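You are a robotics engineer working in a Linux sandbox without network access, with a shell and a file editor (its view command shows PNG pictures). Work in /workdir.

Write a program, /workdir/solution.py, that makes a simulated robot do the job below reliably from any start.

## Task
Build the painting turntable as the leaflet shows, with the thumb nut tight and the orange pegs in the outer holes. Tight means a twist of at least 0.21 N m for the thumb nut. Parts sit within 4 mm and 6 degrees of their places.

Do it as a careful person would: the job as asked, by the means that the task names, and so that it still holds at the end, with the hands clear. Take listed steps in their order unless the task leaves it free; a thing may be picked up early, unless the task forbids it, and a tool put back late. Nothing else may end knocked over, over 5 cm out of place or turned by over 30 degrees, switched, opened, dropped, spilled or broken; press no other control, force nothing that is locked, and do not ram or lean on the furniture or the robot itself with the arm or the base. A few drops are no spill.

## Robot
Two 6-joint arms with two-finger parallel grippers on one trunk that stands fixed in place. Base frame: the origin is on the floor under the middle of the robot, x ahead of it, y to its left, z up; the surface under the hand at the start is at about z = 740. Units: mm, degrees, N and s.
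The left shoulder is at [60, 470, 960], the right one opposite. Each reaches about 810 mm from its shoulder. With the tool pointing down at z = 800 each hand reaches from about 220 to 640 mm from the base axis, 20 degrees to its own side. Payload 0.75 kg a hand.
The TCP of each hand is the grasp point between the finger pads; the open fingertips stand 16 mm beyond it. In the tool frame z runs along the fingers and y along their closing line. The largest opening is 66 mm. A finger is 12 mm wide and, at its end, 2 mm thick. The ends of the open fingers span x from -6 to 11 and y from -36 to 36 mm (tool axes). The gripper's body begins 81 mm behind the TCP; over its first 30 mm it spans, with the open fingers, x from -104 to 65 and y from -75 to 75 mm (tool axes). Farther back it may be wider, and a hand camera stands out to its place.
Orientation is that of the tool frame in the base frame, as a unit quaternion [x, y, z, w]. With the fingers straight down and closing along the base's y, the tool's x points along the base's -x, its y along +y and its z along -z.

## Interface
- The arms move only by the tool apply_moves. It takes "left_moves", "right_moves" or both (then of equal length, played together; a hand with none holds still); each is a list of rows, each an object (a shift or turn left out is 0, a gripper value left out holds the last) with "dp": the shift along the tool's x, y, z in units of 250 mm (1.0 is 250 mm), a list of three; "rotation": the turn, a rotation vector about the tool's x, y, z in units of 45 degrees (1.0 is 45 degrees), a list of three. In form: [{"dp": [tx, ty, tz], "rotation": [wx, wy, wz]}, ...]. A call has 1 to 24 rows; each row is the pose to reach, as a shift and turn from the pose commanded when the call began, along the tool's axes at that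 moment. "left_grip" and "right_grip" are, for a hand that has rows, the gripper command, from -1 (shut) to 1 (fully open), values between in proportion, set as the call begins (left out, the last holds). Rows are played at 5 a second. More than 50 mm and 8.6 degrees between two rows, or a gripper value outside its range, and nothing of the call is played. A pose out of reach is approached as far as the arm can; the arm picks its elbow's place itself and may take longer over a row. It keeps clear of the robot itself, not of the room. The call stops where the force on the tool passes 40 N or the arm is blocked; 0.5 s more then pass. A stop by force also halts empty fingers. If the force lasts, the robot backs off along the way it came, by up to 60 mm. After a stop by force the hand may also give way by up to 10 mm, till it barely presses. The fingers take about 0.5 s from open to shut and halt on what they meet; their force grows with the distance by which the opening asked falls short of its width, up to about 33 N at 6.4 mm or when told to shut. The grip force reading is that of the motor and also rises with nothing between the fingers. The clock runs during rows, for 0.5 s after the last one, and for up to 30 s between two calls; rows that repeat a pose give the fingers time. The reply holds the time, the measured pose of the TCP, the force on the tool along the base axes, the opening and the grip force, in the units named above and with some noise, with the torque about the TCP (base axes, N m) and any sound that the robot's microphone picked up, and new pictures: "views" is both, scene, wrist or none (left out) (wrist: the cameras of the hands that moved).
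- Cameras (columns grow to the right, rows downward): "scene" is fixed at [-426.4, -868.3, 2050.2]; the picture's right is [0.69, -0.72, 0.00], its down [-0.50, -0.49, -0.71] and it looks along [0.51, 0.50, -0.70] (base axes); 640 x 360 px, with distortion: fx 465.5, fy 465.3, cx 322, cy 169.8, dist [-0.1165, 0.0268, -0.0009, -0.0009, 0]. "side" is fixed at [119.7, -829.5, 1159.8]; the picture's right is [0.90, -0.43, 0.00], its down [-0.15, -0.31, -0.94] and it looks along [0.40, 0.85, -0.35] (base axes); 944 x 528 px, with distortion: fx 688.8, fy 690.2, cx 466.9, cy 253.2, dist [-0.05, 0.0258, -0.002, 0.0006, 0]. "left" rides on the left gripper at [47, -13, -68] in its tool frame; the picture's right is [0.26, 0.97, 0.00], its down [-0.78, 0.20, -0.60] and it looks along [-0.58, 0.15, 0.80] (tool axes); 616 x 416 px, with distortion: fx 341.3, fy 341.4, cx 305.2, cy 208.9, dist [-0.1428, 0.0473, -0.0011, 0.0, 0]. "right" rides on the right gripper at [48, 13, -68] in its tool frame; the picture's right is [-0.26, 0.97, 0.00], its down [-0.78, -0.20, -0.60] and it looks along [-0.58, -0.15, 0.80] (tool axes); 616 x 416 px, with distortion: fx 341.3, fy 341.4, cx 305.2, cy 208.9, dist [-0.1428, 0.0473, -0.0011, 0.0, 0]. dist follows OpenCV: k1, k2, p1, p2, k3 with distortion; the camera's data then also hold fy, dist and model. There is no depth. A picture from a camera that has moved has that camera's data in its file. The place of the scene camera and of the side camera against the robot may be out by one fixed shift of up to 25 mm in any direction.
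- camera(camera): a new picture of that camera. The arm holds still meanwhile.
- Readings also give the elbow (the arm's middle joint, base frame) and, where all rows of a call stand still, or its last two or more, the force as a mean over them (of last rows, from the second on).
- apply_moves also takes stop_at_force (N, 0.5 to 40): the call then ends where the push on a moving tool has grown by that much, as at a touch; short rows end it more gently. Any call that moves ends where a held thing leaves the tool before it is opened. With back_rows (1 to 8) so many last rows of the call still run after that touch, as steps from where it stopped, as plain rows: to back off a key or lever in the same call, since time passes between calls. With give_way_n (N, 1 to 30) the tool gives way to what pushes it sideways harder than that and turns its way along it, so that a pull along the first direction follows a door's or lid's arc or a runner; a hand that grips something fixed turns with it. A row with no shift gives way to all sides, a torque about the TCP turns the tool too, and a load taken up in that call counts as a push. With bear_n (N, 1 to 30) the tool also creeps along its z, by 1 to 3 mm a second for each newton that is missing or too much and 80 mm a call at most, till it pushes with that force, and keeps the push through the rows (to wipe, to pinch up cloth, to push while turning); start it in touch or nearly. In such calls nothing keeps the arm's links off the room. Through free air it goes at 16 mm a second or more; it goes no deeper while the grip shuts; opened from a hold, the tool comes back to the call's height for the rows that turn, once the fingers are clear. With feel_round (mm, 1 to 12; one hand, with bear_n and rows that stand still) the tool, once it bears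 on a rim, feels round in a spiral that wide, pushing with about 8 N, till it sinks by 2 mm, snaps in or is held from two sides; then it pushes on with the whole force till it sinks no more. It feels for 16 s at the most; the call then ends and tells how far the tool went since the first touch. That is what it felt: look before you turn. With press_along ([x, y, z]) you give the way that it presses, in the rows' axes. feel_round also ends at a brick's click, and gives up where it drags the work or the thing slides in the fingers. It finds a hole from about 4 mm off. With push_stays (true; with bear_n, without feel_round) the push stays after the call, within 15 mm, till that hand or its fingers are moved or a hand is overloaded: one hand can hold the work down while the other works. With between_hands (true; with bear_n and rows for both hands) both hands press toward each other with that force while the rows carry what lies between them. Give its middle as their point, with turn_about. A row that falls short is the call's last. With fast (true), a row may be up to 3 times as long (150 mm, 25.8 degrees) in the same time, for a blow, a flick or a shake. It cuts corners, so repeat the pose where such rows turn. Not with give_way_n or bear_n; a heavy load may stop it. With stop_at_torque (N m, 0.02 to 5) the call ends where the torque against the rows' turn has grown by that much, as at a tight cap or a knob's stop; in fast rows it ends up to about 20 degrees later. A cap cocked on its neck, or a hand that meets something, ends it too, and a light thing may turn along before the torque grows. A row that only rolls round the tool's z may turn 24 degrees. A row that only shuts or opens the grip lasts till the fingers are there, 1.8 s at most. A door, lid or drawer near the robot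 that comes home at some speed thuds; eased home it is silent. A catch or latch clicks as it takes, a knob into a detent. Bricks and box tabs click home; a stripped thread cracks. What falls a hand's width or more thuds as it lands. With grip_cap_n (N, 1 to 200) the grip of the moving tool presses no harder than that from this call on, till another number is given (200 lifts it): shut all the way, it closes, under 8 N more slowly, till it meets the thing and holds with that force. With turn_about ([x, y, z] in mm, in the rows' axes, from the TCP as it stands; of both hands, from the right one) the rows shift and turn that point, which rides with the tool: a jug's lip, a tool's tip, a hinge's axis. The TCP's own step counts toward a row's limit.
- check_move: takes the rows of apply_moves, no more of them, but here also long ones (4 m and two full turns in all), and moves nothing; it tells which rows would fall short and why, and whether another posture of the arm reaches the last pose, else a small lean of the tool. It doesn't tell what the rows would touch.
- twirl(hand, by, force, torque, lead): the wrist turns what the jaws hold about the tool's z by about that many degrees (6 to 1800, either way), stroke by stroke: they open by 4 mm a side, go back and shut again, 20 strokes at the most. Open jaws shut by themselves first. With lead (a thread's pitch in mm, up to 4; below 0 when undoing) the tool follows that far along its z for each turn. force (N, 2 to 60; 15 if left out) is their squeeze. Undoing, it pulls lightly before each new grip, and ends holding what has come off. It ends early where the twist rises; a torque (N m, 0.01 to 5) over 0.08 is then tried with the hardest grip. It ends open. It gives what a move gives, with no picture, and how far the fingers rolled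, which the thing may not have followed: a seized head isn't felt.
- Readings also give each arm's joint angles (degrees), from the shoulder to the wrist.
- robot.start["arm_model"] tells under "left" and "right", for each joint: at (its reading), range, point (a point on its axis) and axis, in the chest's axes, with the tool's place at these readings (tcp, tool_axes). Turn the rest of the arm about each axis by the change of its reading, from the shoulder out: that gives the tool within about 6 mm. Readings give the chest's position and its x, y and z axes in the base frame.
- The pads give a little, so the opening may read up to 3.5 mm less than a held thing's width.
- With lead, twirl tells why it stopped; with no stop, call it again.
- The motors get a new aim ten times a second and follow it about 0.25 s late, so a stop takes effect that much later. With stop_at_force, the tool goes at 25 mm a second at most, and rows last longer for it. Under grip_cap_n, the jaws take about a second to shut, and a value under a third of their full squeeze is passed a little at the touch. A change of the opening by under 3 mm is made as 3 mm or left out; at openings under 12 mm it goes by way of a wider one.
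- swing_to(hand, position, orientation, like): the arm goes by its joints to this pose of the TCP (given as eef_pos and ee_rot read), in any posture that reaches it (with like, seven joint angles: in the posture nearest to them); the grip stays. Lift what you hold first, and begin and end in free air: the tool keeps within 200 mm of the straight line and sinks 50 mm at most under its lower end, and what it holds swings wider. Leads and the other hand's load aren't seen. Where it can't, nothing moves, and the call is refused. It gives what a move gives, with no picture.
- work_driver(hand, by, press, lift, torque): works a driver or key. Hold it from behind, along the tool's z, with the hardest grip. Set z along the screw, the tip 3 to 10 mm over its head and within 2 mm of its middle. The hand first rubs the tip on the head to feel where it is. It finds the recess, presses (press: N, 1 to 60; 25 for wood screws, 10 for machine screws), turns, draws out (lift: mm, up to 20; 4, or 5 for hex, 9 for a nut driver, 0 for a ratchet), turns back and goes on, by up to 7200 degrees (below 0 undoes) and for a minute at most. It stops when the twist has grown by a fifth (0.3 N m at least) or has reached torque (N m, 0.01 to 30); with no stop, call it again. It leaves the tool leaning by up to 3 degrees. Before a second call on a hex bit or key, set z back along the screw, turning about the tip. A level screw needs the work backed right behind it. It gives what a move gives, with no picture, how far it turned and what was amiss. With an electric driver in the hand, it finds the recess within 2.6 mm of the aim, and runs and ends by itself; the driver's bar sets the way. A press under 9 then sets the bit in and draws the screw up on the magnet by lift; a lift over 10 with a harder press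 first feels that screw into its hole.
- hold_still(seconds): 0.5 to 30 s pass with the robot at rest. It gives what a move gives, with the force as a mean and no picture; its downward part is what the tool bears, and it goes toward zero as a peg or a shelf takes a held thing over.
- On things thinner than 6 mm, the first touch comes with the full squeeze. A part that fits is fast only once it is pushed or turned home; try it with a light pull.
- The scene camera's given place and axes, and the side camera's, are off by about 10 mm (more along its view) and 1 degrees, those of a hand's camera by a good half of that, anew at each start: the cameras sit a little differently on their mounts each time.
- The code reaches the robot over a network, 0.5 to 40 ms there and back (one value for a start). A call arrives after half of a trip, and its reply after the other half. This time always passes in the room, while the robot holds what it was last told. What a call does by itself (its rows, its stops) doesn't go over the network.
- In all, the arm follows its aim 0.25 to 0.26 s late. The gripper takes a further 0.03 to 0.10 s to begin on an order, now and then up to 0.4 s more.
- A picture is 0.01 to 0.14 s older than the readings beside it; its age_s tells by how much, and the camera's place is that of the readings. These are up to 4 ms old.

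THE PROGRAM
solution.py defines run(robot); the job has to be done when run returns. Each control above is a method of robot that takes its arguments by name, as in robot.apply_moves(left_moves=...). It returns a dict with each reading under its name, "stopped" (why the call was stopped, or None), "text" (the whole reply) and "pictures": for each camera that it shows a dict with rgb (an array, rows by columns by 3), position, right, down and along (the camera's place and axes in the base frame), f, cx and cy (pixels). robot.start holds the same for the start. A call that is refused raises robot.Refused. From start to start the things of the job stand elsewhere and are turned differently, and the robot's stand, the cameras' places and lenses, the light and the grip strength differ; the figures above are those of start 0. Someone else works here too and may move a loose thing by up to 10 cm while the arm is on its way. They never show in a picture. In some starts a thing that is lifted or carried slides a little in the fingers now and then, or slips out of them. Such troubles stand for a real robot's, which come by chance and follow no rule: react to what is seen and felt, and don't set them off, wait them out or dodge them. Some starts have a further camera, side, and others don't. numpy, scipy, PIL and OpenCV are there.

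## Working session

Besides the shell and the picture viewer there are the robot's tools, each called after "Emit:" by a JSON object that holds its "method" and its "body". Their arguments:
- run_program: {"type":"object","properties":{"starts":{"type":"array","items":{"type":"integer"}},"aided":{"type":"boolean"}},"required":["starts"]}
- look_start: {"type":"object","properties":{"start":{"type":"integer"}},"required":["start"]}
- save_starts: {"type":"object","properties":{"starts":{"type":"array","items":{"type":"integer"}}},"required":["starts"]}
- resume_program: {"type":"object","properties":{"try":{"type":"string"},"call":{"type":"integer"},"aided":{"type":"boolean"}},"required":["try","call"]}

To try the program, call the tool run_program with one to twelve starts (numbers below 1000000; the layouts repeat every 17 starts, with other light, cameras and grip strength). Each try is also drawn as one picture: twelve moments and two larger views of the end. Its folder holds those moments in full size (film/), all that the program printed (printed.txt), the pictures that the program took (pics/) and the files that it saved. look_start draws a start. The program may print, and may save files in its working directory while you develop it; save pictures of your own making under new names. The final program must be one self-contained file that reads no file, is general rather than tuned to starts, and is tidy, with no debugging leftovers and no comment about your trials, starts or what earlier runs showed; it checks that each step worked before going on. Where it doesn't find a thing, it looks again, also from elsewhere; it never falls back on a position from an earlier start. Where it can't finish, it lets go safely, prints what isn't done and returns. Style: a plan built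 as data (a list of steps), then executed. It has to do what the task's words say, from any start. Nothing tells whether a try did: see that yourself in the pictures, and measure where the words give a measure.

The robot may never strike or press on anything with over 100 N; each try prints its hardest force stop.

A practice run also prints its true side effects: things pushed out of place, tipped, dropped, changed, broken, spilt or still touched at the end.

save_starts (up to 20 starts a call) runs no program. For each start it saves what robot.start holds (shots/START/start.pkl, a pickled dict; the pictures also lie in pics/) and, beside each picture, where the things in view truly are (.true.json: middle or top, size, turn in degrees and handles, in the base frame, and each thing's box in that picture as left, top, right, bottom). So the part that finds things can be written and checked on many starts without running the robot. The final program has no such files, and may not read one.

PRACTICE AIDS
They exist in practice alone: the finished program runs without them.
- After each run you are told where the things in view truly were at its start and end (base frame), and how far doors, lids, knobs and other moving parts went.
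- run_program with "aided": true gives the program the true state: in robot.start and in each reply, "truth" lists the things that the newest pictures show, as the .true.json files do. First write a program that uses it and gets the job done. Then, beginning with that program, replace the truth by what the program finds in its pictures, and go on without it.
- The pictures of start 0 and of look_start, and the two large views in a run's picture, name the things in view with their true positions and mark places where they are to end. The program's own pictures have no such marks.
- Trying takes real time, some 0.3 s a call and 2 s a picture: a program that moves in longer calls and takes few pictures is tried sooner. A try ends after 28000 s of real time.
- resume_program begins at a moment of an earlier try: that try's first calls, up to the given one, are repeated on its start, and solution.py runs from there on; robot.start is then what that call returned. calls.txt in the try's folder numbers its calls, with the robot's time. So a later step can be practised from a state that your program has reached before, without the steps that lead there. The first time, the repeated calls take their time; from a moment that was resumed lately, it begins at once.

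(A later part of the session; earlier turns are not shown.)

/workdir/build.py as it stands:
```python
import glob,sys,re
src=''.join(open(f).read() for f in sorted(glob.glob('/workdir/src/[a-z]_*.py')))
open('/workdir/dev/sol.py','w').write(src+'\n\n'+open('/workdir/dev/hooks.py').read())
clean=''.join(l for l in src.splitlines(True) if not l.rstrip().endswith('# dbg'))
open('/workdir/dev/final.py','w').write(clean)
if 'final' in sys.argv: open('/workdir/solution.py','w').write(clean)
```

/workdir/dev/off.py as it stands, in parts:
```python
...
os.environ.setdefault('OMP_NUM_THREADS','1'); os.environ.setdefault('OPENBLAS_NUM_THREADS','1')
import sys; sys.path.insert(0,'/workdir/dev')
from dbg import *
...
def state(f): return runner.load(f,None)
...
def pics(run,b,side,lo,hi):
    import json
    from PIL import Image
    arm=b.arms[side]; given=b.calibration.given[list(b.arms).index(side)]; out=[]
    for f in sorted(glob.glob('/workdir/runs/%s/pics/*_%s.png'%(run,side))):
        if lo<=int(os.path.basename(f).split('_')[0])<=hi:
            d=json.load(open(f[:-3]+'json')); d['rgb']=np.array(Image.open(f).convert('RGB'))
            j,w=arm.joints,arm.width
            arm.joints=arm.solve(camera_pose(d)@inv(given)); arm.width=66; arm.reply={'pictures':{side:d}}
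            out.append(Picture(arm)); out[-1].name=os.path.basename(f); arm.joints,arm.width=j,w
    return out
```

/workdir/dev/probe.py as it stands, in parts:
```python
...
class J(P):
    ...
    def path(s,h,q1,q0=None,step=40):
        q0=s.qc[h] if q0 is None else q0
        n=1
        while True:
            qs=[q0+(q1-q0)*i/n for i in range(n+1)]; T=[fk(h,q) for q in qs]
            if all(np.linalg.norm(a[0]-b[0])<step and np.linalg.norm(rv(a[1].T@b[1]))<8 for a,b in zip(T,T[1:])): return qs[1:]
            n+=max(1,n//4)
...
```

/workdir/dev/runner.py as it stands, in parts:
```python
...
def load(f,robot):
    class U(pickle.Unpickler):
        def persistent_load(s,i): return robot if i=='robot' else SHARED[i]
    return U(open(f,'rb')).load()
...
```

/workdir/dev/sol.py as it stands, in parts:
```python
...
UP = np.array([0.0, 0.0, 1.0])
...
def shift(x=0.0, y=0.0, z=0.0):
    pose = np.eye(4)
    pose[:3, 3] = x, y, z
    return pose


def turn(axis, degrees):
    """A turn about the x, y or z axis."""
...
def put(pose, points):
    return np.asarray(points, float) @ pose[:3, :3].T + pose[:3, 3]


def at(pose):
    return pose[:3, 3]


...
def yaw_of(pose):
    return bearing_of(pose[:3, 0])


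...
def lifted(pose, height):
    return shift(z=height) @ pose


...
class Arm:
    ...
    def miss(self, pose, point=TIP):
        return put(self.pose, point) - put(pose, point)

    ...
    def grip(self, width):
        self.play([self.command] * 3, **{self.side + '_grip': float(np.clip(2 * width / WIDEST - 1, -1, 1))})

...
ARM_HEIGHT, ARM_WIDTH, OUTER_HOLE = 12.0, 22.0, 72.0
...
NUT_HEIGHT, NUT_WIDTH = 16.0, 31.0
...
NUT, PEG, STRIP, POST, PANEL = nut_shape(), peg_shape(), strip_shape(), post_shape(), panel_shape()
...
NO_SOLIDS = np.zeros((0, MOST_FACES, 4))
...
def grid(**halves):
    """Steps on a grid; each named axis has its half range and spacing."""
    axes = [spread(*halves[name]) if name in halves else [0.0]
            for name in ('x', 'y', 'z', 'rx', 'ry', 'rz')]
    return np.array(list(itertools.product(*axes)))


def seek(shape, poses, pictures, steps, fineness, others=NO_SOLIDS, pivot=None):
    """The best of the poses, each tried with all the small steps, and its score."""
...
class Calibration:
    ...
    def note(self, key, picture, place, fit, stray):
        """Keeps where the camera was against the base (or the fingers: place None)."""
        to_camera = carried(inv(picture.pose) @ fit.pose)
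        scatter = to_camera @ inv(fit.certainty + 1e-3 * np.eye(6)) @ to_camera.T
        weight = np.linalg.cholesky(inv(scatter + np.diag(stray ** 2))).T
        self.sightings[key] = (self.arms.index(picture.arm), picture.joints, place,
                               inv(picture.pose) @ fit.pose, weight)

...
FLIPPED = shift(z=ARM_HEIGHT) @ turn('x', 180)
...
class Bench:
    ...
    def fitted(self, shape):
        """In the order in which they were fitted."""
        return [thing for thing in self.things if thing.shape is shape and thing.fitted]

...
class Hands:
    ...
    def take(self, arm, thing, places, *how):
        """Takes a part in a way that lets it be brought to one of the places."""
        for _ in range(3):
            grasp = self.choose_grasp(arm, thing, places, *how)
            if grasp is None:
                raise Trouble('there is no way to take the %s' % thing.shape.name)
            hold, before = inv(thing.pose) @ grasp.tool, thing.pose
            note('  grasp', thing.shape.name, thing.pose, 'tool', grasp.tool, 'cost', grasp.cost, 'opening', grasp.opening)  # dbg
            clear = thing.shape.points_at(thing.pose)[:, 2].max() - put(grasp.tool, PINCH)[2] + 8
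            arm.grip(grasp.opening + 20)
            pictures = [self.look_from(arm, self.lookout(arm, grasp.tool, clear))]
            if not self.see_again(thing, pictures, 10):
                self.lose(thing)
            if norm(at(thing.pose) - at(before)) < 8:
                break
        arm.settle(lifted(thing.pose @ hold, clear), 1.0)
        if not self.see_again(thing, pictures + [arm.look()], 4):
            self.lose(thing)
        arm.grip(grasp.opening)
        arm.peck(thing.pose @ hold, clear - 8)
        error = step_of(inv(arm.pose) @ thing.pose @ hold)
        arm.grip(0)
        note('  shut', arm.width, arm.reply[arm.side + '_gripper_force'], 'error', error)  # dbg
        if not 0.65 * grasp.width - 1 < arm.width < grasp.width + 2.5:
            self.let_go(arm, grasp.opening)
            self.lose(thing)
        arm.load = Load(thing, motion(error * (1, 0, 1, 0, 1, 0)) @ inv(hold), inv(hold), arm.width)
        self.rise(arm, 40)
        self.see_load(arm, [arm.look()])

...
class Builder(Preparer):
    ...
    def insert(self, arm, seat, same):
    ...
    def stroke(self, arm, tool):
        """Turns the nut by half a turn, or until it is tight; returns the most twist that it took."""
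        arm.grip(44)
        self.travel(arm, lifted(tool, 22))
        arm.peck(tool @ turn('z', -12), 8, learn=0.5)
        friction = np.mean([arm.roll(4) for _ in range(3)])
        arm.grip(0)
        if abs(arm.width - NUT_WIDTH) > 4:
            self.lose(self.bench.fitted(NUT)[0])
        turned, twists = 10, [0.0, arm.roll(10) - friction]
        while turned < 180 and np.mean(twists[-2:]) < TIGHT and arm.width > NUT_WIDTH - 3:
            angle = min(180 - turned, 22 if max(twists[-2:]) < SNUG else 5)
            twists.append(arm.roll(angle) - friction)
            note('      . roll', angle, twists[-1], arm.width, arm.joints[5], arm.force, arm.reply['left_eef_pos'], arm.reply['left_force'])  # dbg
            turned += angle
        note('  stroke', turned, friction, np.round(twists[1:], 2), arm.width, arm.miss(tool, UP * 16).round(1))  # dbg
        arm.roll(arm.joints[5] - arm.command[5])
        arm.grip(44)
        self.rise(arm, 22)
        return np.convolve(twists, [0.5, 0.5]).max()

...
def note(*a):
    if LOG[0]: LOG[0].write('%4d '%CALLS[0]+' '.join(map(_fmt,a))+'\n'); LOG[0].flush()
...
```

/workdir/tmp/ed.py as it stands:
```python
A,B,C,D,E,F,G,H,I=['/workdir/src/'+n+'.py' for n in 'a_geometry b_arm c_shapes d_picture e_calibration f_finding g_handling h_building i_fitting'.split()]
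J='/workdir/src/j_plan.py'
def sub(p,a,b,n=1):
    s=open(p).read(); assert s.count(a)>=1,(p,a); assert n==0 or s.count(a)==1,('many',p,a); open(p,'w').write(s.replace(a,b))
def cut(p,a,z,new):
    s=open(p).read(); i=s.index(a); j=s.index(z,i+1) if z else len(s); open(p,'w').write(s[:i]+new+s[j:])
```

View /workdir/tmp/m.png

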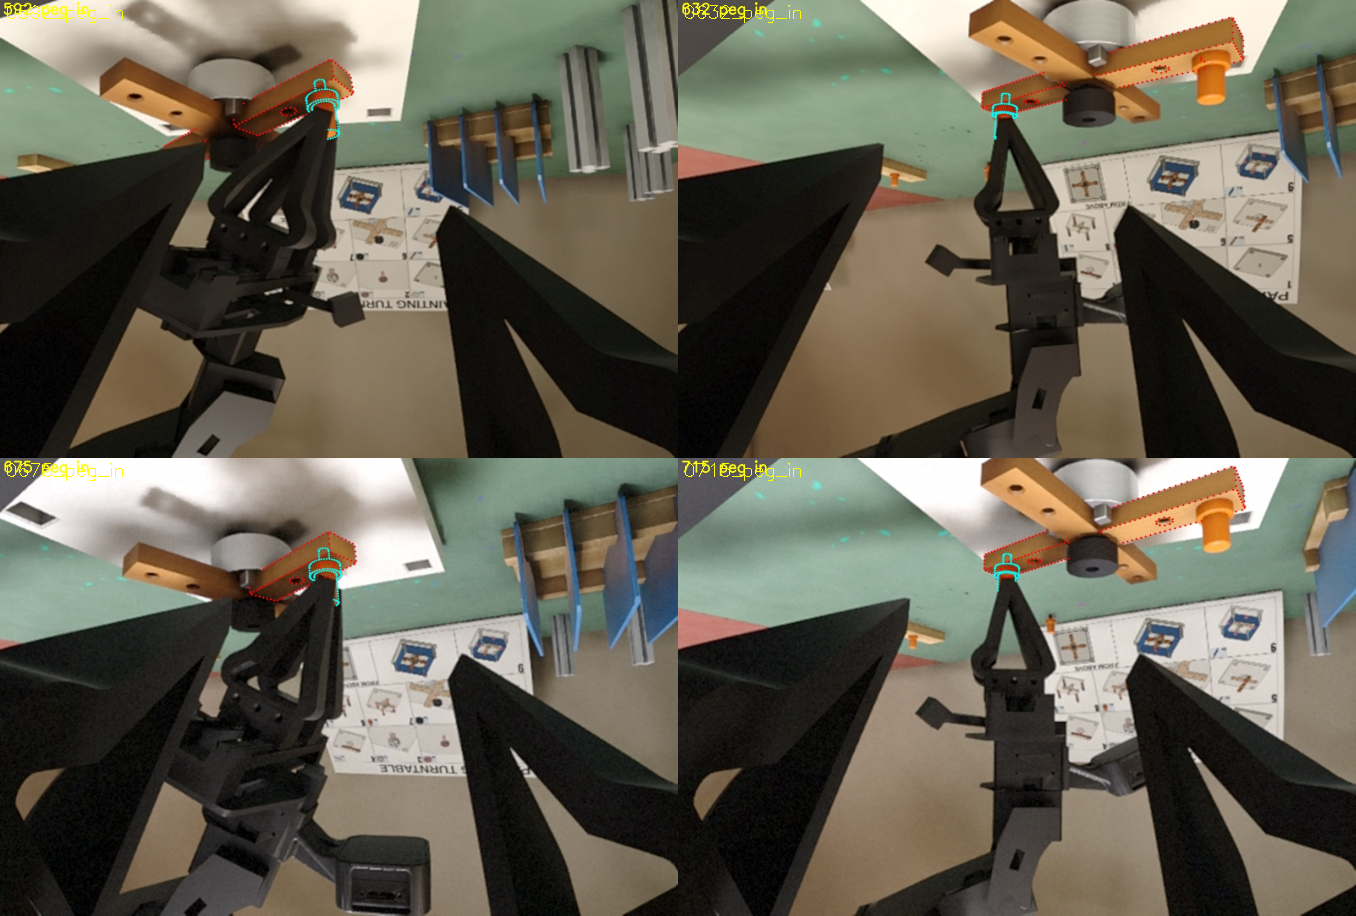

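```bash
cd /workdir && sed -n '476,484p' runs/066_start112/calls.txt | cut -c1-400; ls runs/066_start112; cat > tmp/nuth.py <<'E'
import sys; sys.path.insert(0,'/workdir/dev')
from off import *
from sol import *
for run in sorted(glob.glob('/workdir/runs/%s'%sys.argv[1])):
    fs=sorted(glob.glob(run+'/snaps/*peg_in.pkl')); st=glob.glob(run+'/state_14_*')
    if not st: continue
    b=state(st[0]); nut=b.bench.fitted(NUT)[0]; out=[]
    for f in fs:
        p,items,others=pickle.load(open(f,'rb')); bar=items[0][1]
        up=bar if bar[2,2]>0 else bar@FLIPPED
        pose0=shift(*put(up,UP*ARM_HEIGHT))@turn('z',yaw_of(nut.pose))
        hand=others[-15:] 
        best=seek(NUT,[lifted(pose0,h) for h in range(-2,10,2)],[p],grid(x=(2,1),y=(2,1),z=(1,.5)),1.0,NO_SOLIDS)
        out.append((round(at(best[0])[2]-at(pose0)[2],1),round(best[1],2)))
    print(os.path.basename(run),out)
E
python3 tmp/nuth.py '066_*'
```

```text
476 1007.0 s apply_moves
477 1007.7 s apply_moves
478 1008.5 s apply_moves
479 1009.4 s apply_moves
480 1010.7 s apply_moves
481 1011.6 s apply_moves
482 1012.8 s apply_moves
483 1013.9 s apply_moves
484 1014.7 s apply_moves
calls.txt
film
film.png
log.txt
pics
printed.txt
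snaps
solution.py
state_10_400.pkl
state_11_451.pkl
state_12_546.pkl
state_13_551.pkl
state_14_556.pkl
state_15_597.pkl
state_16_637.pkl
state_17_678.pkl
state_18_722.pkl
state_19_743.pkl
state_1_41.pkl
state_20_785.pkl
state_21_825.pkl
state_22_867.pkl
state_23_911.pkl
state_24_961.pkl
state_25_1016.pkl
state_26_1072.pkl
state_27_1127.pkl
state_28_1135.pkl
state_2_68.pkl
state_3_68.pkl
state_4_145.pkl
state_5_164.pkl
state_6_204.pkl
state_7_318.pkl
state_8_354.pkl
state_9_389.pkl
066_start105 [(np.float64(0.0), np.float64(0.71)), (np.float64(0.0), np.float64(0.91)), (np.float64(0.5), np.float64(0.82)), (np.float64(0.5), np.float64(0.87))]
066_start106 [(np.float64(-1.5), np.float64(0.49)), (np.float64(1.0), np.float64(0.76)), (np.float64(0.0), np.float64(0.84)), (np.float64(-1.5), np.float64(0.56))]
066_start107 [(np.float64(-0.5), np.float64(0.54)), (np.float64(0.0), np.float64(0.91)), (np.float64(0.5), np.float64(0.85)), (np.float64(0.0), np.float64(0.78))]
066_start108 [(np.float64(-1.0), np.float64(0.57)), (np.float64(0.0), np.float64(0.85)), (np.float64(0.0), np.float64(0.9)), (np.float64(1.0), np.float64(0.93))]
066_start109 [(np.float64(0.0), np.float64(0.44)), (np.float64(0.0), np.float64(0.91)), (np.float64(1.0), np.float64(0.73)), (np.float64(0.5), np.float64(0.58))]
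066_start111 [(np.float64(0.0), np.float64(0.47)), (np.float64(-0.5), np.float64(0.91)), (np.float64(0.0), np.float64(0.72)), (np.float64(0.5), np.float64(0.49))]
066_start112 [(np.float64(3.0), np.float64(0.58)), (np.float64(4.5), np.float64(0.89)), (np.float64(6.0), np.float64(0.64)), (np.float64(2.5), np.float64(0.91))]
066_start116 [(np.float64(1.0), np.float64(0.44)), (np.float64(0.0), np.float64(0.86)), (np.float64(-1.5), np.float64(0.56)), (np.float64(-1.0), np.float64(0.94))]
066_start117 [(np.float64(0.0), np.float64(0.63)), (np.float64(0.0), np.float64(0.95)), (np.float64(-0.5), np.float64(0.69)), (np.float64(-1.0), np.float64(0.66))]
066_start118 [(np.float64(1.0), np.float64(0.43)), (np.float64(0.5), np.float64(0.94)), (np.float64(1.0), np.float64(0.61)), (np.float64(0.5), np.float64(0.86))]
066_start126 [(np.float64(1.0), np.float64(0.56)), (np.float64(0.5), np.float64(0.89)), (np.float64(0.0), np.float64(0.68)), (np.float64(0.0), np.float64(0.53))]
```

```bash
cd /workdir && for f in runs/05[3-9]_*/log.txt runs/06[0-2]_*/log.txt; do n=$(grep -c " stroke " $f); [ $n -gt 0 ] && echo "$(dirname $f | cut -c6-) $n minz $(grep ' stroke ' $f | awk '{gsub(/\]/,"",$NF); print $NF}' | sort -g | head -1)"; done | column -c 200; python3 - <<'E'
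import sys; sys.path.insert(0,'/workdir/tmp')
from ed import *
sub(I,"""        arm.grip(0)
        if abs(arm.width - NUT_WIDTH) > 4:""","""        note('      . open', arm.miss(tool, UP * 16).round(1))  # dbg
        arm.grip(0)
        note('      . shut', arm.miss(tool, UP * 16).round(1))  # dbg
        if abs(arm.width - NUT_WIDTH) > 4:""")
sub(I,"note('      . roll', angle, twists[-1], arm.width, arm.joints[5], arm.force, arm.reply['left_eef_pos'], arm.reply['left_force'])","note('      . roll', angle, twists[-1], arm.width, arm.joints[5], arm.force, arm.miss(tool, UP * 16).round(1), (arm.command - arm.joints).round(2))")
E
python3 build.py; echo '{"tries":1,"state":"/workdir/runs/066_start112/state_11_451.pkl","last":12}' > dev/cfg.json
```

```text
bash: column: command not found
```

Emit:
{"method": "resume_program", "body": {"try": "066_start112", "call": 451}}

```text
start 112: the program ran to its end; ended at 1321 s after 255 calls; force stops 0; side effects: spin arm is still touched; picture: runs/067_start112/film.png
truly, at the start (base frame, mm): 
truly, at the end (base frame, mm): ball bearing middle [332.0, 46.0, 773.0], turned 5.0 degrees; turntable hub middle [332.0, 46.0, 801.0], turned -169.0 degrees; cross arm middle [332.0, 46.0, 809.0], turned 103.0 degrees; cross arm middle [332.0, 46.0, 809.0], turned 12.0 degrees; canvas peg middle [356.0, -304.0, 756.0], turned -3.0 degrees; grooved post middle [370.0, 316.0, 788.0], turned -118.0 degrees; splash panel middle [586.0, 300.0, 788.0], turned 17.0 degrees; canvas peg middle [549.0, -402.0, 763.0], turned -94.0 degrees; grooved post middle [424.0, 291.0, 788.0], turned -114.0 degrees; splash panel middle [596.0, 266.0, 788.0], turned 17.0 degrees; canvas peg middle [594.0, -405.0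, 763.0], turned -94.0 degrees; grooved post middle [562.0, 415.0, 788.0], turned -100.0 degrees; splash panel middle [606.0, 231.0, 788.0], turned 17.0 degrees; canvas peg middle [675.0, -255.0, 756.0], turned -174.0 degrees; grooved post middle [621.0, 429.0, 788.0], turned -106.0 degrees; splash panel middle [617.0, 197.0, 788.0], turned 17.0 degrees
done wall 514 cpu 13 calls 706
```

```bash
cd /workdir && for f in runs/05[3-9]_*/log.txt runs/06[0-2]_*/log.txt; do n=$(grep -c " stroke " $f); [ $n -gt 0 ] && echo -n "$(dirname $f | cut -c6-):$n/$(grep ' stroke ' $f | awk '{gsub(/\]/,"",$NF); print $NF}' | sort -g | head -1)  "; done; echo; cut -c1-190 runs/067_start112/log.txt | head -64; grep " stroke " runs/067_start112/log.txt | sed 's/\[.*\] \([0-9.]* \[\)/\1/' | cut -c1-100
```

```text
053_start37:12/0.8  053_start38:12/  053_start43:12/  053_start44:13/-0.9  053_start47:12/  053_start49:12/  053_start50:12/  053_start58:12/  056_start39:12/  056_start45:12/  056_start46:12/  056_start48:13/  056_start51:12/-2.5  056_start52:12/  056_start53:12/  056_start57:12/  060_start59:12/  060_start60:12/  060_start61:12/  060_start64:12/  060_start66:12/-7.6  060_start67:12/  060_start74:13/-3.2  060_start75:12/  062_start71:12/-2.1  062_start75:13/  062_start88:12/  062_start89:12/  062_start90:12/-4.9  062_start91:12/-6.2  062_start92:12/  062_start94:12/  062_start95:12/  062_start96:12/-5.4  062_start98:12/-5.5  062_start99:12/  
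 451 === step 11 tighten the thumb nut wall 0 cpu 2
 452   travel right 1 2.10 11.90
 453   lag right [ 0.4 -3.7  4.4]
 454       . r z838.8 e [ 1.9 -0.6  5. ] r [ 0.3 -0.2  0.2] dq [-0.19 -0.67  0.35 -0.01 -0.06 -0.39] tr [ 0.4  1.1  0.8  0.4 -1.6  0.5] F [0. 2. 2.]  
 457       . open [ 0.4 -1.2 -1.1]
 458       . shut [-0.1 -0.9 -1. ]
 460       . roll 22 0.08 29.90 -98.93 [ 0.1 -0.4  0.2] [-0.3 -0.9 -1.1] [ 0.28  0.61  0.51  0.18 -1.3   0.97]
 461       . roll 5 0.05 29.90 -93.74 [-0.5  1.5  0.4] [-0.3 -0.8 -1.1] [ 0.24  0.6   0.53  0.25 -1.31  0.78]
 462       . roll 5 0.07 29.90 -88.80 [1.2 1.9 0.9] [-0.4 -0.9 -1.1] [ 0.25  0.4   0.92  0.23 -1.64  0.84]
 463       . roll 5 0.05 29.90 -83.54 [ 0.1 -1.3  0.7] [-0.5 -0.8 -1.2] [ 0.22  0.37  0.96  0.29 -1.65  0.58]
 464       . roll 5 0.07 29.90 -78.91 [ 0.9  0.8 -0.4] [-0.4 -0.7 -1.2] [ 0.29  0.45  0.8   0.11 -1.51  0.95]
 465       . roll 22 0.07 29.90 -56.67 [-3.7 -6.7 -0.9] [-0.3 -0.6 -1.2] [ 0.28  0.43  0.84  0.13 -1.5   0.72]
 466       . roll 5 0.04 29.90 -51.53 [5.3 8.9 7.4] [-0.3 -0.7 -1.4] [ 0.21  0.38  0.9   0.31 -1.55  0.58]
 467       . roll 5 0.08 29.90 -46.85 [-4.2 -9.  -0.6] [-0.4 -0.7 -1.3] [ 0.23  0.34  0.99  0.26 -1.63  0.89]
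 468       . roll 5 0.06 29.90 -41.87 [3.7 8.5 6.1] [-0.2 -0.5 -1.4] [ 0.24  0.41  0.85  0.23 -1.47  0.91]
 469       . roll 5 0.07 29.90 -36.66 [-4.3 -8.  -0.7] [-0.3 -0.6 -1.4] [ 0.31  0.28  1.11  0.05 -1.71  0.7 ]
 470       . roll 22 0.06 29.90 -14.82 [-1.  -1.1  0.2] [-0.2 -0.6 -1.5] [ 0.32  0.55  0.54  0.06 -1.22  0.86]
 471       . roll 22 0.06 29.90 7.34 [6.  8.9 6. ] [-0.  -0.4 -1.6] [ 0.24  0.34  0.94  0.28 -1.48  0.7 ]
 472       . roll 22 0.08 29.90 29.06 [-4.  -7.3  0.9] [-0.2 -0.6 -1.5] [ 0.28  0.12  1.39  0.16 -1.9   0.98]
 473       . roll 5 0.08 29.90 34.07 [2.1 3.  3. ] [ 0.  -0.5 -1.7] [ 0.28  0.11  1.37  0.19 -1.82  0.97]
 474       . roll 5 0.04 29.90 39.37 [-2.  -2.6 -0.4] [ 0.  -0.5 -1.6] [ 0.27  0.19  1.24  0.22 -1.72  0.67]
 475       . roll 5 0.05 29.90 44.26 [5.1 9.3 6. ] [ 0.1 -0.4 -1.7] [ 0.28  0.38  0.84  0.2  -1.38  0.78]
 476       . roll 5 0.05 29.90 49.39 [5.  8.1 5.9] [ 0.1 -0.4 -1.7] [ 0.24  0.3   1.    0.31 -1.51  0.65]
 476   stroke 180 0.02 [0.05 0.08 0.05 0.07 0.05 0.07 0.07 0.04 0.08 0.06 0.07 0.06 0.06 0.08 0.08 0.04 0.05 0.05] 29.90 [ 0.1 -0.4 -1.7]
 479       . r z845.2 e [ 1.5  3.3 12.8] r [ 0.5 -0.3  0. ] dq [ 0.03  0.39 -3.21 -0.02  2.25  0.  ] tr [ 0.3 -1.   3.7  0.4 -3.7  0.3] F [-5. -9. -1.] hold 
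 480       . r z859.2 e [ 1.   2.9 11.1] r [ 0.2 -0.1 -0.1] dq [ 0.04  1.05 -4.19  0.04  2.88  0.09] tr [ 0.2 -1.7  4.6  0.3 -4.3  0.2] F [-4. -8. -1.]  
 481   travel right 1 2.10 11.90
 482   lag right [ 1.6 -2.1  6. ]
 483       . r z838.8 e [ 1.3 -0.2  1.1] r [-0.1  0.2  0.2] dq [-0.16  0.41 -1.01  0.12  0.79 -0.38] tr [ 0.4  0.   3.2  0.2 -3.2  0.7] F [1. 3. 3.]  
 486       . open [ 0.1 -1.  -1.5]
 487       . shut [-0.4 -0.3 -3.1]
 489       . roll 22 0.03 29.90 -98.49 [-3.6 -7.3 -0.4] [-0.7 -0.5 -3.2] [ 0.28  0.11  2.21  0.24 -2.46  0.7 ]
 490       . roll 22 0.06 29.90 -76.75 [-2.9 -7.1  0.1] [-0.6 -0.2 -3.3] [ 0.28 -0.14  2.67  0.22 -2.74  0.96]
 491       . roll 22 0.04 29.90 -54.45 [-1.2 -2.   1.1] [-0.3 -0.1 -3.4] [ 0.31 -0.06  2.51  0.2  -2.54  0.66]
 492       . roll 22 0.03 29.90 -32.41 [-3.7 -7.9  0.2] [-0.3 -0.1 -3.4] [ 0.31 -0.13  2.63  0.22 -2.64  0.62]
 493       . roll 22 0.04 29.90 -10.54 [3.5 5.5 6.7] [ 0.  -0.1 -3.6] [ 0.31 -0.18  2.7   0.28 -2.64  0.75]
 494       . roll 22 0.06 29.90 11.43 [-3.6 -6.2 -0.7] [ 0.  -0.2 -3.6] [ 0.32 -0.13  2.6   0.26 -2.59  0.78]
 495       . roll 22 0.04 29.90 33.51 [-3.5 -6.1  0.5] [ 0.  -0.2 -3.6] [ 0.32 -0.19  2.71  0.26 -2.68  0.7 ]
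 496       . roll 16 0.04 29.90 49.64 [3.4 6.3 4.5] [ 0.1 -0.2 -3.6] [ 0.3  -0.28  2.89  0.34 -2.81  0.57]
 496   stroke 180 0.03 [0.04 0.03 0.06 0.04 0.03 0.04 0.06 0.04 0.04] 29.90 [ 0.1 -0.2 -3.6]
 499       . r z843.2 e [ 1.7  3.  10.2] r [ 0.5 -0.2  0. ] dq [-0.03  0.46 -2.87  0.07  1.89 -0.07] tr [ 0.4 -1.6  5.1  0.2 -4.6  0.6] F [-2. -5. -1.] hold 
 500       . r z857.2 e [ 2.1  4.2 12.6] r [ 0.7 -0.3 -0. ] dq [-0.03  0.98 -4.33  0.1   2.59  0.01] tr [ 0.4 -2.2  6.5  0.2 -5.2  0.5] F [-4. -8. -2.]  
 501   travel right 1 2.10 11.90
 502   lag right [ 4.1 -0.3 10.4]
 503       . r z838.8 e [0.8 1.  4. ] r [ 0.4 -0.3  0.3] dq [ 0.01 -0.36 -0.06 -0.09 -0.02 -0.29] tr [ 0.1  0.9  0.3  0.1 -0.1  0.4] F [2. 2. 2.]  
 506       . open [-0.9  0.1 -0.9]
 507       . shut [-0.8  0.1 -1.8]
 509       . roll 22 0.08 29.90 -99.03 [ 0.6  0.3 -0.9] [-0.6  0.2 -1.8] [ 0.08  0.4   0.1  -0.02  0.1   1.03]
 510       . roll 5 0.02 29.90 -93.57 [2.6 5.6 4.8] [-0.4  0.4 -1.9] [ 0.11  0.23  0.4  -0.07 -0.07  0.57]
 511       . roll 5 0.04 29.90 -88.60 [-2.9 -4.6 -0.1] [-0.7 -0.1 -1.8] [ 0.09  0.65 -0.39 -0.03  0.42  0.6 ]
 512       . roll 22 0.05 29.90 -66.89 [5.  9.8 5.9] [-0.4  0.1 -2. ] [ 0.09  0.52 -0.18  0.02  0.35  0.89]
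 513       . roll 22 0.05 29.90 -44.85 [-1.8 -3.3  1.2] [-0.2  0.2 -2. ] [ 0.13  0.24  0.37 -0.05 -0.06  0.85]
 514       . roll 22 0.05 29.90 -22.81 [2.4 3.1 3.6] [-0.  -0.  -2.1] [0.13 0.32 0.2  0.03 0.07 0.81]
 515       . roll 22 0.04 29.90 -0.71 [-0.3 -1.5  0.7] [ 0.3 -0.1 -2.2] [0.15 0.32 0.18 0.04 0.1  0.71]
 516       . roll 22 0.06 29.90 21.09 [4.6 9.6 6.5] [ 0.4 -0.2 -2.3] [ 0.21  0.27  0.25 -0.08  0.03  0.91]
 517       . roll 22 0.04 29.90 43.36 [5.9 9.  7.4] [ 0.4 -0.5 -2.4] [ 0.18  0.4  -0.02  0.05  0.19  0.64]
 518       . roll 6 0.06 29.90 48.89 [ 0.1 -1.1  0.2] [ 0.5 -0.5 -2.4] [0.2  0.33 0.12 0.   0.09 1.11]
 518   stroke 180 0.03 [0.07 0.08 0.02 0.04 0.05 0.05 0.05 0.04 0.06 0.04 0.06] 29.90 [ 0.5 -0.5 -2.4]
 521       . r z844.4 e [0.3 1.5 4.4] r [0.2 0.1 0. ] dq [-0.04  0.32 -1.48  0.23  1.03 -0.07] tr [ 0.2 -1.   1.3 -0.1 -0.9  0.3] F [-0.  1. -1.] hold 
 522       . r z858.4 e [0.2 1.2 3.2] r [-0.2  0.3  0.1] dq [-0.04  1.08 -2.73  0.22  1.93 -0.1 ] tr [ 0.2 -1.8  2.5 -0.1 -1.8  0.3] F [-3. -3. -2.]  
 523   travel right 1 2.10 11.90
 524   lag right [2.8 2.1 6.9]
 525       . r z838.8 e [ 2.5 -0.8  1.9] r [-0.3  0.  -0.1] dq [-0.21  0.6  -1.52 -0.11  1.22 -0.08] tr [ 0.3 -0.2  2.6  0.1 -1.9  0.4] F [2. 3. 2.]  
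 528       . open [ 1.  -1.4 -5.1]
 476   stroke 180 0.02 29.90 [ 0.1 -0.4 -1.7]
 496   stroke 180 0.03 29.90 [ 0.1 -0.2 -3.6]
 518   stroke 180 0.03 29.90 [ 0.5 -0.5 -2.4]
 538   stroke 180 0.05 29.90 [-1.3 -0.1 -5.5]
 558   stroke 180 0.05 30.30 [ 0.8 -0.4 -4.1]
 581   stroke 180 0.03 29.90 [ 0.4 -0.5 -3.8]
 603   stroke 180 0.04 30.10 [-0.8 -0.3 -4.6]
 625   stroke 180 0.04 30.10 [-0.  -0.4 -6.9]
 648   stroke 180 0.02 30.10 [-0.5 -0.3 -1.9]
 668   stroke 180 0.05 29.90 [-0.1 -0.4 -6.9]
 688   stroke 180 0.06 29.90 [ 0.2 -0.1 -6.1]
 702   stroke 20 0.06 30.10 [ 0.2 -0.3 -2.4]
```

```bash
cd /workdir && for f in runs/0[3-6][0-9]_*/log.txt; do grep -n "left the tool" $f | while IFS=: read n rest; do st=$(head -$n $f | grep "=== step" | tail -1 | sed 's/ wall.*//; s/.*step //'); echo "$(dirname $f | cut -c6-) | $st | $(echo $rest | cut -c1-40) | $(head -$n $f | grep -v '^ *[0-9]*       \.\| lag\|travel' | tail -2 | head -1 | cut -c1-60)"; done; done; ls -d runs/0[3-6][0-9]_* | wc -l; grep -l "step 23" runs/0[3-6][0-9]_*/log.txt | wc -l
```

```text
043_start0 | 11 tighten the thumb nut | 554 !! stopped in row 1 (right hand): th |  534   stroke 180.00 [0.08 0.14 0.08 0.1  0.1  0.11 0.09 0.1
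043_start0 | 11 tighten the thumb nut | 563 !! stopped in row 4 (right hand): th | 
045_start7 | 3 draw the base nearer | 139 !! stopped in row 1 (right hand): th |  138     drag [355.36  30.66   0.  ] [-8.08  0.95  0.  ] -1.
048_start7 | 6 fit the hub | 222 !! stopped in row 3 (right hand): th |  219   shut 57.10 25.20 error [-0.24 -0.56 -0.26 -0.1  -0.13
053_start58 | 5 fit the bearing | 188 !! stopped in row 5 (right hand): th |  187   load bearing [(267.6 -248.5 779.7 y-149.7 l0.8) m0.96
054_start49 |  | 574 !! stopped in row 1 (right hand): th |  574 !! stopped in row 1 (right hand): the held thing left t
062_start89 | 24 fit panel 2 | 1097 !! stopped in row 11 (left hand): t | 1097 !! heard: thud
062_start99 | 8 fit the upper cross arm | 315 !! stopped in row 3 (right hand): th |  312   shut 21.30 28.30 error [-0.96 -0.35 -0.39  0.   -0.22
066_start112 | 6 fit the hub | 218 !! stopped in row 3 (right hand): th |  216   shut 6.80 30.90 error [-0.19 -0.37  0.22  0.07  0.05 
066_start118 | 6 fit the hub | 219 !! stopped in row 7 (right hand): th |  218   load hub [(524.1 -247.4 774.3 y59.8 l0.7) m0.72 s0.85
066_start118 | 8 fit the upper cross arm | 423 !! stopped in row 1 (right hand): th |  420   shut 20.70 33.00 error [-0.14  0.23  0.   -0.    0.01
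066_start126 | 6 fit the hub | 245 !! stopped in row 7 (right hand): th |  244   load hub [(390.2 -226.9 777.0 y66.1 l0.6) m0.76 s0.85
103
46
```

```bash
cd /workdir && cat src/d_picture.py | sed -n 95,260p
```

```text
    def grain(self, blur):
        """How clear an edge is at each pixel, times (cos, sin) of twice its direction."""
        if blur:
            return cv2.GaussianBlur(self.grain(0), (0, 0), blur) * np.float32(0.8 + 0.4 * blur)
        level = 8 * (self.mixed()[..., :1] + 25)
        gx, gy = cv2.Sobel(self.mixed(), -1, 1, 0) / level, cv2.Sobel(self.mixed(), -1, 0, 1) / level
        total = np.ones(3, np.float32)
        xx, yy, xy = (gx * gx) @ total, (gy * gy) @ total, (gx * gy) @ total
        return np.dstack([xx - yy, 2 * xy]) * (self.free / (xx + yy + 0.05 ** 2))[..., None]

    @lru_cache(24)
    def colour(self, name):
        """How well each pixel has the named colour, from 0 to 1."""
        smooth = cv2.GaussianBlur(self.rgb, (0, 0), 0.8)
        red, green, blue = cv2.split(smooth / self.arm.white.astype(np.float32) + 0.02)
        measures = np.log(red / green), np.log(blue / green), np.maximum(np.maximum(red, green), blue)
        share = self.free.astype(np.float32)
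        for values, (low, high), soft in zip(measures, COLOURS[name], (0.08, 0.08, 0.1)):
            share *= np.clip(0.5 + np.minimum(values - low, high - values) / soft, 0, 1)
        if name == 'grey':
            share[smooth.min(2) > 235] = 1
        return share

    def edge_near(self, pixels, normals, reach):
        """How far along each normal the best edge lies, and whether there is one."""
        steps = np.arange(-reach - 1.5, reach + 1.6, 0.5)
        lines = pixels[:, None] + steps[:, None] * normals[:, None]
        along = normals[:, None, ::-1] * (1, -1)
        profile = sum(sample(self.mixed(), lines + k * along) for k in (-1, 0, 1)) / 3
        change = norm(profile[:, 4:] - profile[:, :-4], axis=2)
        clear = (change / (profile[:, 2:-2, 0] + 25))[:, 1:-1]
        before, here, after = change[:, :-2], change[:, 1:-1], change[:, 2:]
        peak = (here >= before) & (here > after) & (here > 5) & (clear > 0.06)
        peak &= sample(self.free, lines[:, 3:-3]) > 0
        steps = steps[3:-3]
        merit = peak * np.sqrt(np.minimum(clear, 0.6)) * np.exp(-(steps / reach) ** 2)
        best = np.arange(len(pixels)), merit.argmax(1)
        bend = np.minimum(before[best] - 2 * here[best] + after[best], -1e-6)
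        return steps[best[1]] + 0.25 * (before[best] - after[best]) / bend, merit[best] > 0


class Sight:
    """What one picture can show of a shape at a pose, and how that shifts with the pose."""

    def __init__(self, picture, shape, pose, others=NO_SOLIDS):
        self.picture, self.shape = picture, shape
        edges = shape.outline(put(inv(pose), at(picture.pose)))
        points = put(pose, np.r_[edges[:, :3], shape.spots])
        seen = picture.unblocked(points, shape.solids_at(pose))
        self.whole = edges[seen[:len(edges)], 6].sum()
        seen &= picture.in_view(points)
        if seen.any():
            seen[seen] = picture.unblocked(points[seen], others)
        self.edges, self.spots = edges[seen[:len(edges)]], shape.spots[seen[len(edges):]]
        self.weights = self.edges[:, 6]

    def trace(self, points, pose, pivot):
        """The points' pixels, and their change with a small step in the pivot's axes."""
        points = put(pose, points)
        moved = self.picture.project(points + 0.1 * np.r_[[[0, 0, 0]], pivot[:3, :3].T][:, None])
        slopes = (moved[1:] - moved[0]).transpose(1, 2, 0) / 0.1
        turns = np.radians(np.cross(put(inv(pivot), points)[:, None], slopes))
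        return moved[0], np.concatenate([slopes, turns], 2)

    def trace_edges(self, pose, pivot):
        pixels, slopes = self.trace(self.edges[:, :3], pose, pivot)
        along = np.einsum('nij,nj->ni', slopes[..., :3], self.edges[:, 3:6] @ (inv(pivot) @ pose)[:3, :3].T)
        return pixels, unit(along[:, ::-1] * (1, -1)), slopes

    def sharpness(self, pose, frame):
        """How well a shift in the frame's xz plane would show, in its worst direction."""
        if len(self.edges) < 5:
            return 0.0
        _, normals, slopes = self.trace_edges(pose, frame)
        rows = np.einsum('ni,nij->nj', normals, slopes)[:, [0, 2]]
        return np.linalg.eigvalsh((rows.T * self.weights) @ rows)[0]


@dataclass
class Fit:
    pose: np.ndarray
    match: float          # the share of the visible edges that were found where expected
    seen: float           # the share of the edges that the best picture could show
    tint: float           # how well the spots have the shape's colour
    certainty: np.ndarray  # the information matrix of a step in the pivot's axes

    def good(self, match=0.5, seen=0.2, tint=0.4):
        return self.match >= match and self.seen >= seen and self.tint >= tint

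    def sure(self, seen):
        """Enough for a thing that is expected there; shade may hide its edges, and glare its colour."""
        return any(self.good(match, seen, tint) for match, tint in ((0.35, 0.7), (0.45, 0.25), (0.6, 0.0)))


def grid(**halves):
    """Steps on a grid; each named axis has its half range and spacing."""
    axes = [spread(*halves[name]) if name in halves else [0.0]
            for name in ('x', 'y', 'z', 'rx', 'ry', 'rz')]
    return np.array(list(itertools.product(*axes)))


def seek(shape, poses, pictures, steps, fineness, others=NO_SOLIDS, pivot=None):
    """The best of the poses, each tried with all the small steps, and its score."""
    best = -np.inf, poses[0]
    for pose in poses:
        frame = shift(*at(pose)) if pivot is None else pivot
        lines, spots, weight, count = np.zeros(len(steps)), np.zeros(len(steps)), 15.0, 3.0
        for picture in pictures:
            sight = Sight(picture, shape, pose, others)
            if len(sight.edges) < 5:
                continue
            blur = 2.0 ** np.clip(round(np.log2(0.6 * fineness * picture.scale(at(pose)))), 0, 3)
            pixels, normals, slopes = sight.trace_edges(pose, frame)
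            wanted = np.c_[normals[:, 0] ** 2 - normals[:, 1] ** 2, 2 * normals.prod(1)]
            grain = sample(picture.grain(blur), pixels + np.tensordot(steps, slopes, (1, 2)))
            lines += np.minimum((grain * wanted).sum(2), 0.8) @ sight.weights
            weight += sight.weights.sum()
            if len(sight.spots):
                pixels, slopes = sight.trace(sight.spots, pose, frame)
                spots += sample(picture.colour(shape.colour),
                                pixels + np.tensordot(steps, slopes, (1, 2))).sum(1)
                count += len(pixels)
        scores = lines / weight + 0.5 * spots / count
        if scores.max() > best[0]:
            best = scores.max(), frame @ motion(steps[scores.argmax()]) @ inv(frame) @ pose
    return best[1], best[0]


def refine(views, pose, doubt, others=NO_SOLIDS, pivot=None, reach=2.0, expected=None):
    """Draws a pose onto the edges in the views, which are pairs of picture and shape.

    doubt is how far the pose, or the expected one, may be out along and about the
    pivot's axes; reach is how far, in mm, the edges are first looked for.
    """
    pivot = shift(*at(pose)) if pivot is None else pivot
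    start = pose if expected is None else expected
    prior, step = np.diag(1 / np.square(doubt)), step_of(inv(pivot) @ pose @ inv(start) @ pivot)
    for share in (1.0, 0.7, 0.5, 0.3, 0.0, 0.0):
        if share in (1.0, 0.3):
            sights = [Sight(picture, shape, pose, others) for picture, shape in views]
            sights = [sight for sight in sights if len(sight.edges) >= 5]
        if not sights:
            return Fit(start, 0.0, 0.0, 0.0, np.zeros((6, 6)))
        found = []
        for sight in sights:
            pixels, normals, slopes = sight.trace_edges(pose, pivot)
            span = round(max(2.0, share * reach * sight.picture.scale(at(pivot))))
            offsets, there = sight.picture.edge_near(pixels, normals, span)
            found.append(np.c_[np.einsum('ni,nij->nj', normals, slopes), offsets,
                               there * sight.weights, np.full(len(pixels), 0.4 * span)])
        rows, offsets, weights, width = np.split(np.vstack(found), [6, 7, 8], 1)
        change = np.zeros(6)
        for _ in range(4):
            misses = offsets - rows @ change[:, None]
            weighted = rows * weights / (1 + (misses / width) ** 2) ** 2
            certainty = weighted.T @ rows
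            change = np.linalg.solve(certainty + prior, weighted.T @ offsets[:, 0] - prior @ step)
        step += change
        pose = pivot @ motion(step) @ inv(pivot) @ start
    tints = [sample(s.picture.colour(s.shape.colour), s.picture.project(put(pose, s.spots))[None])[0]
             for s in sights if len(s.spots)]
    return Fit(pose, weights[np.abs(misses) < 1.2].sum() / sum(s.weights.sum() for s in sights),
               max(s.weights.sum() / s.whole for s in sights),
               np.concatenate(tints).mean() if tints else 1.0, certainty)
```

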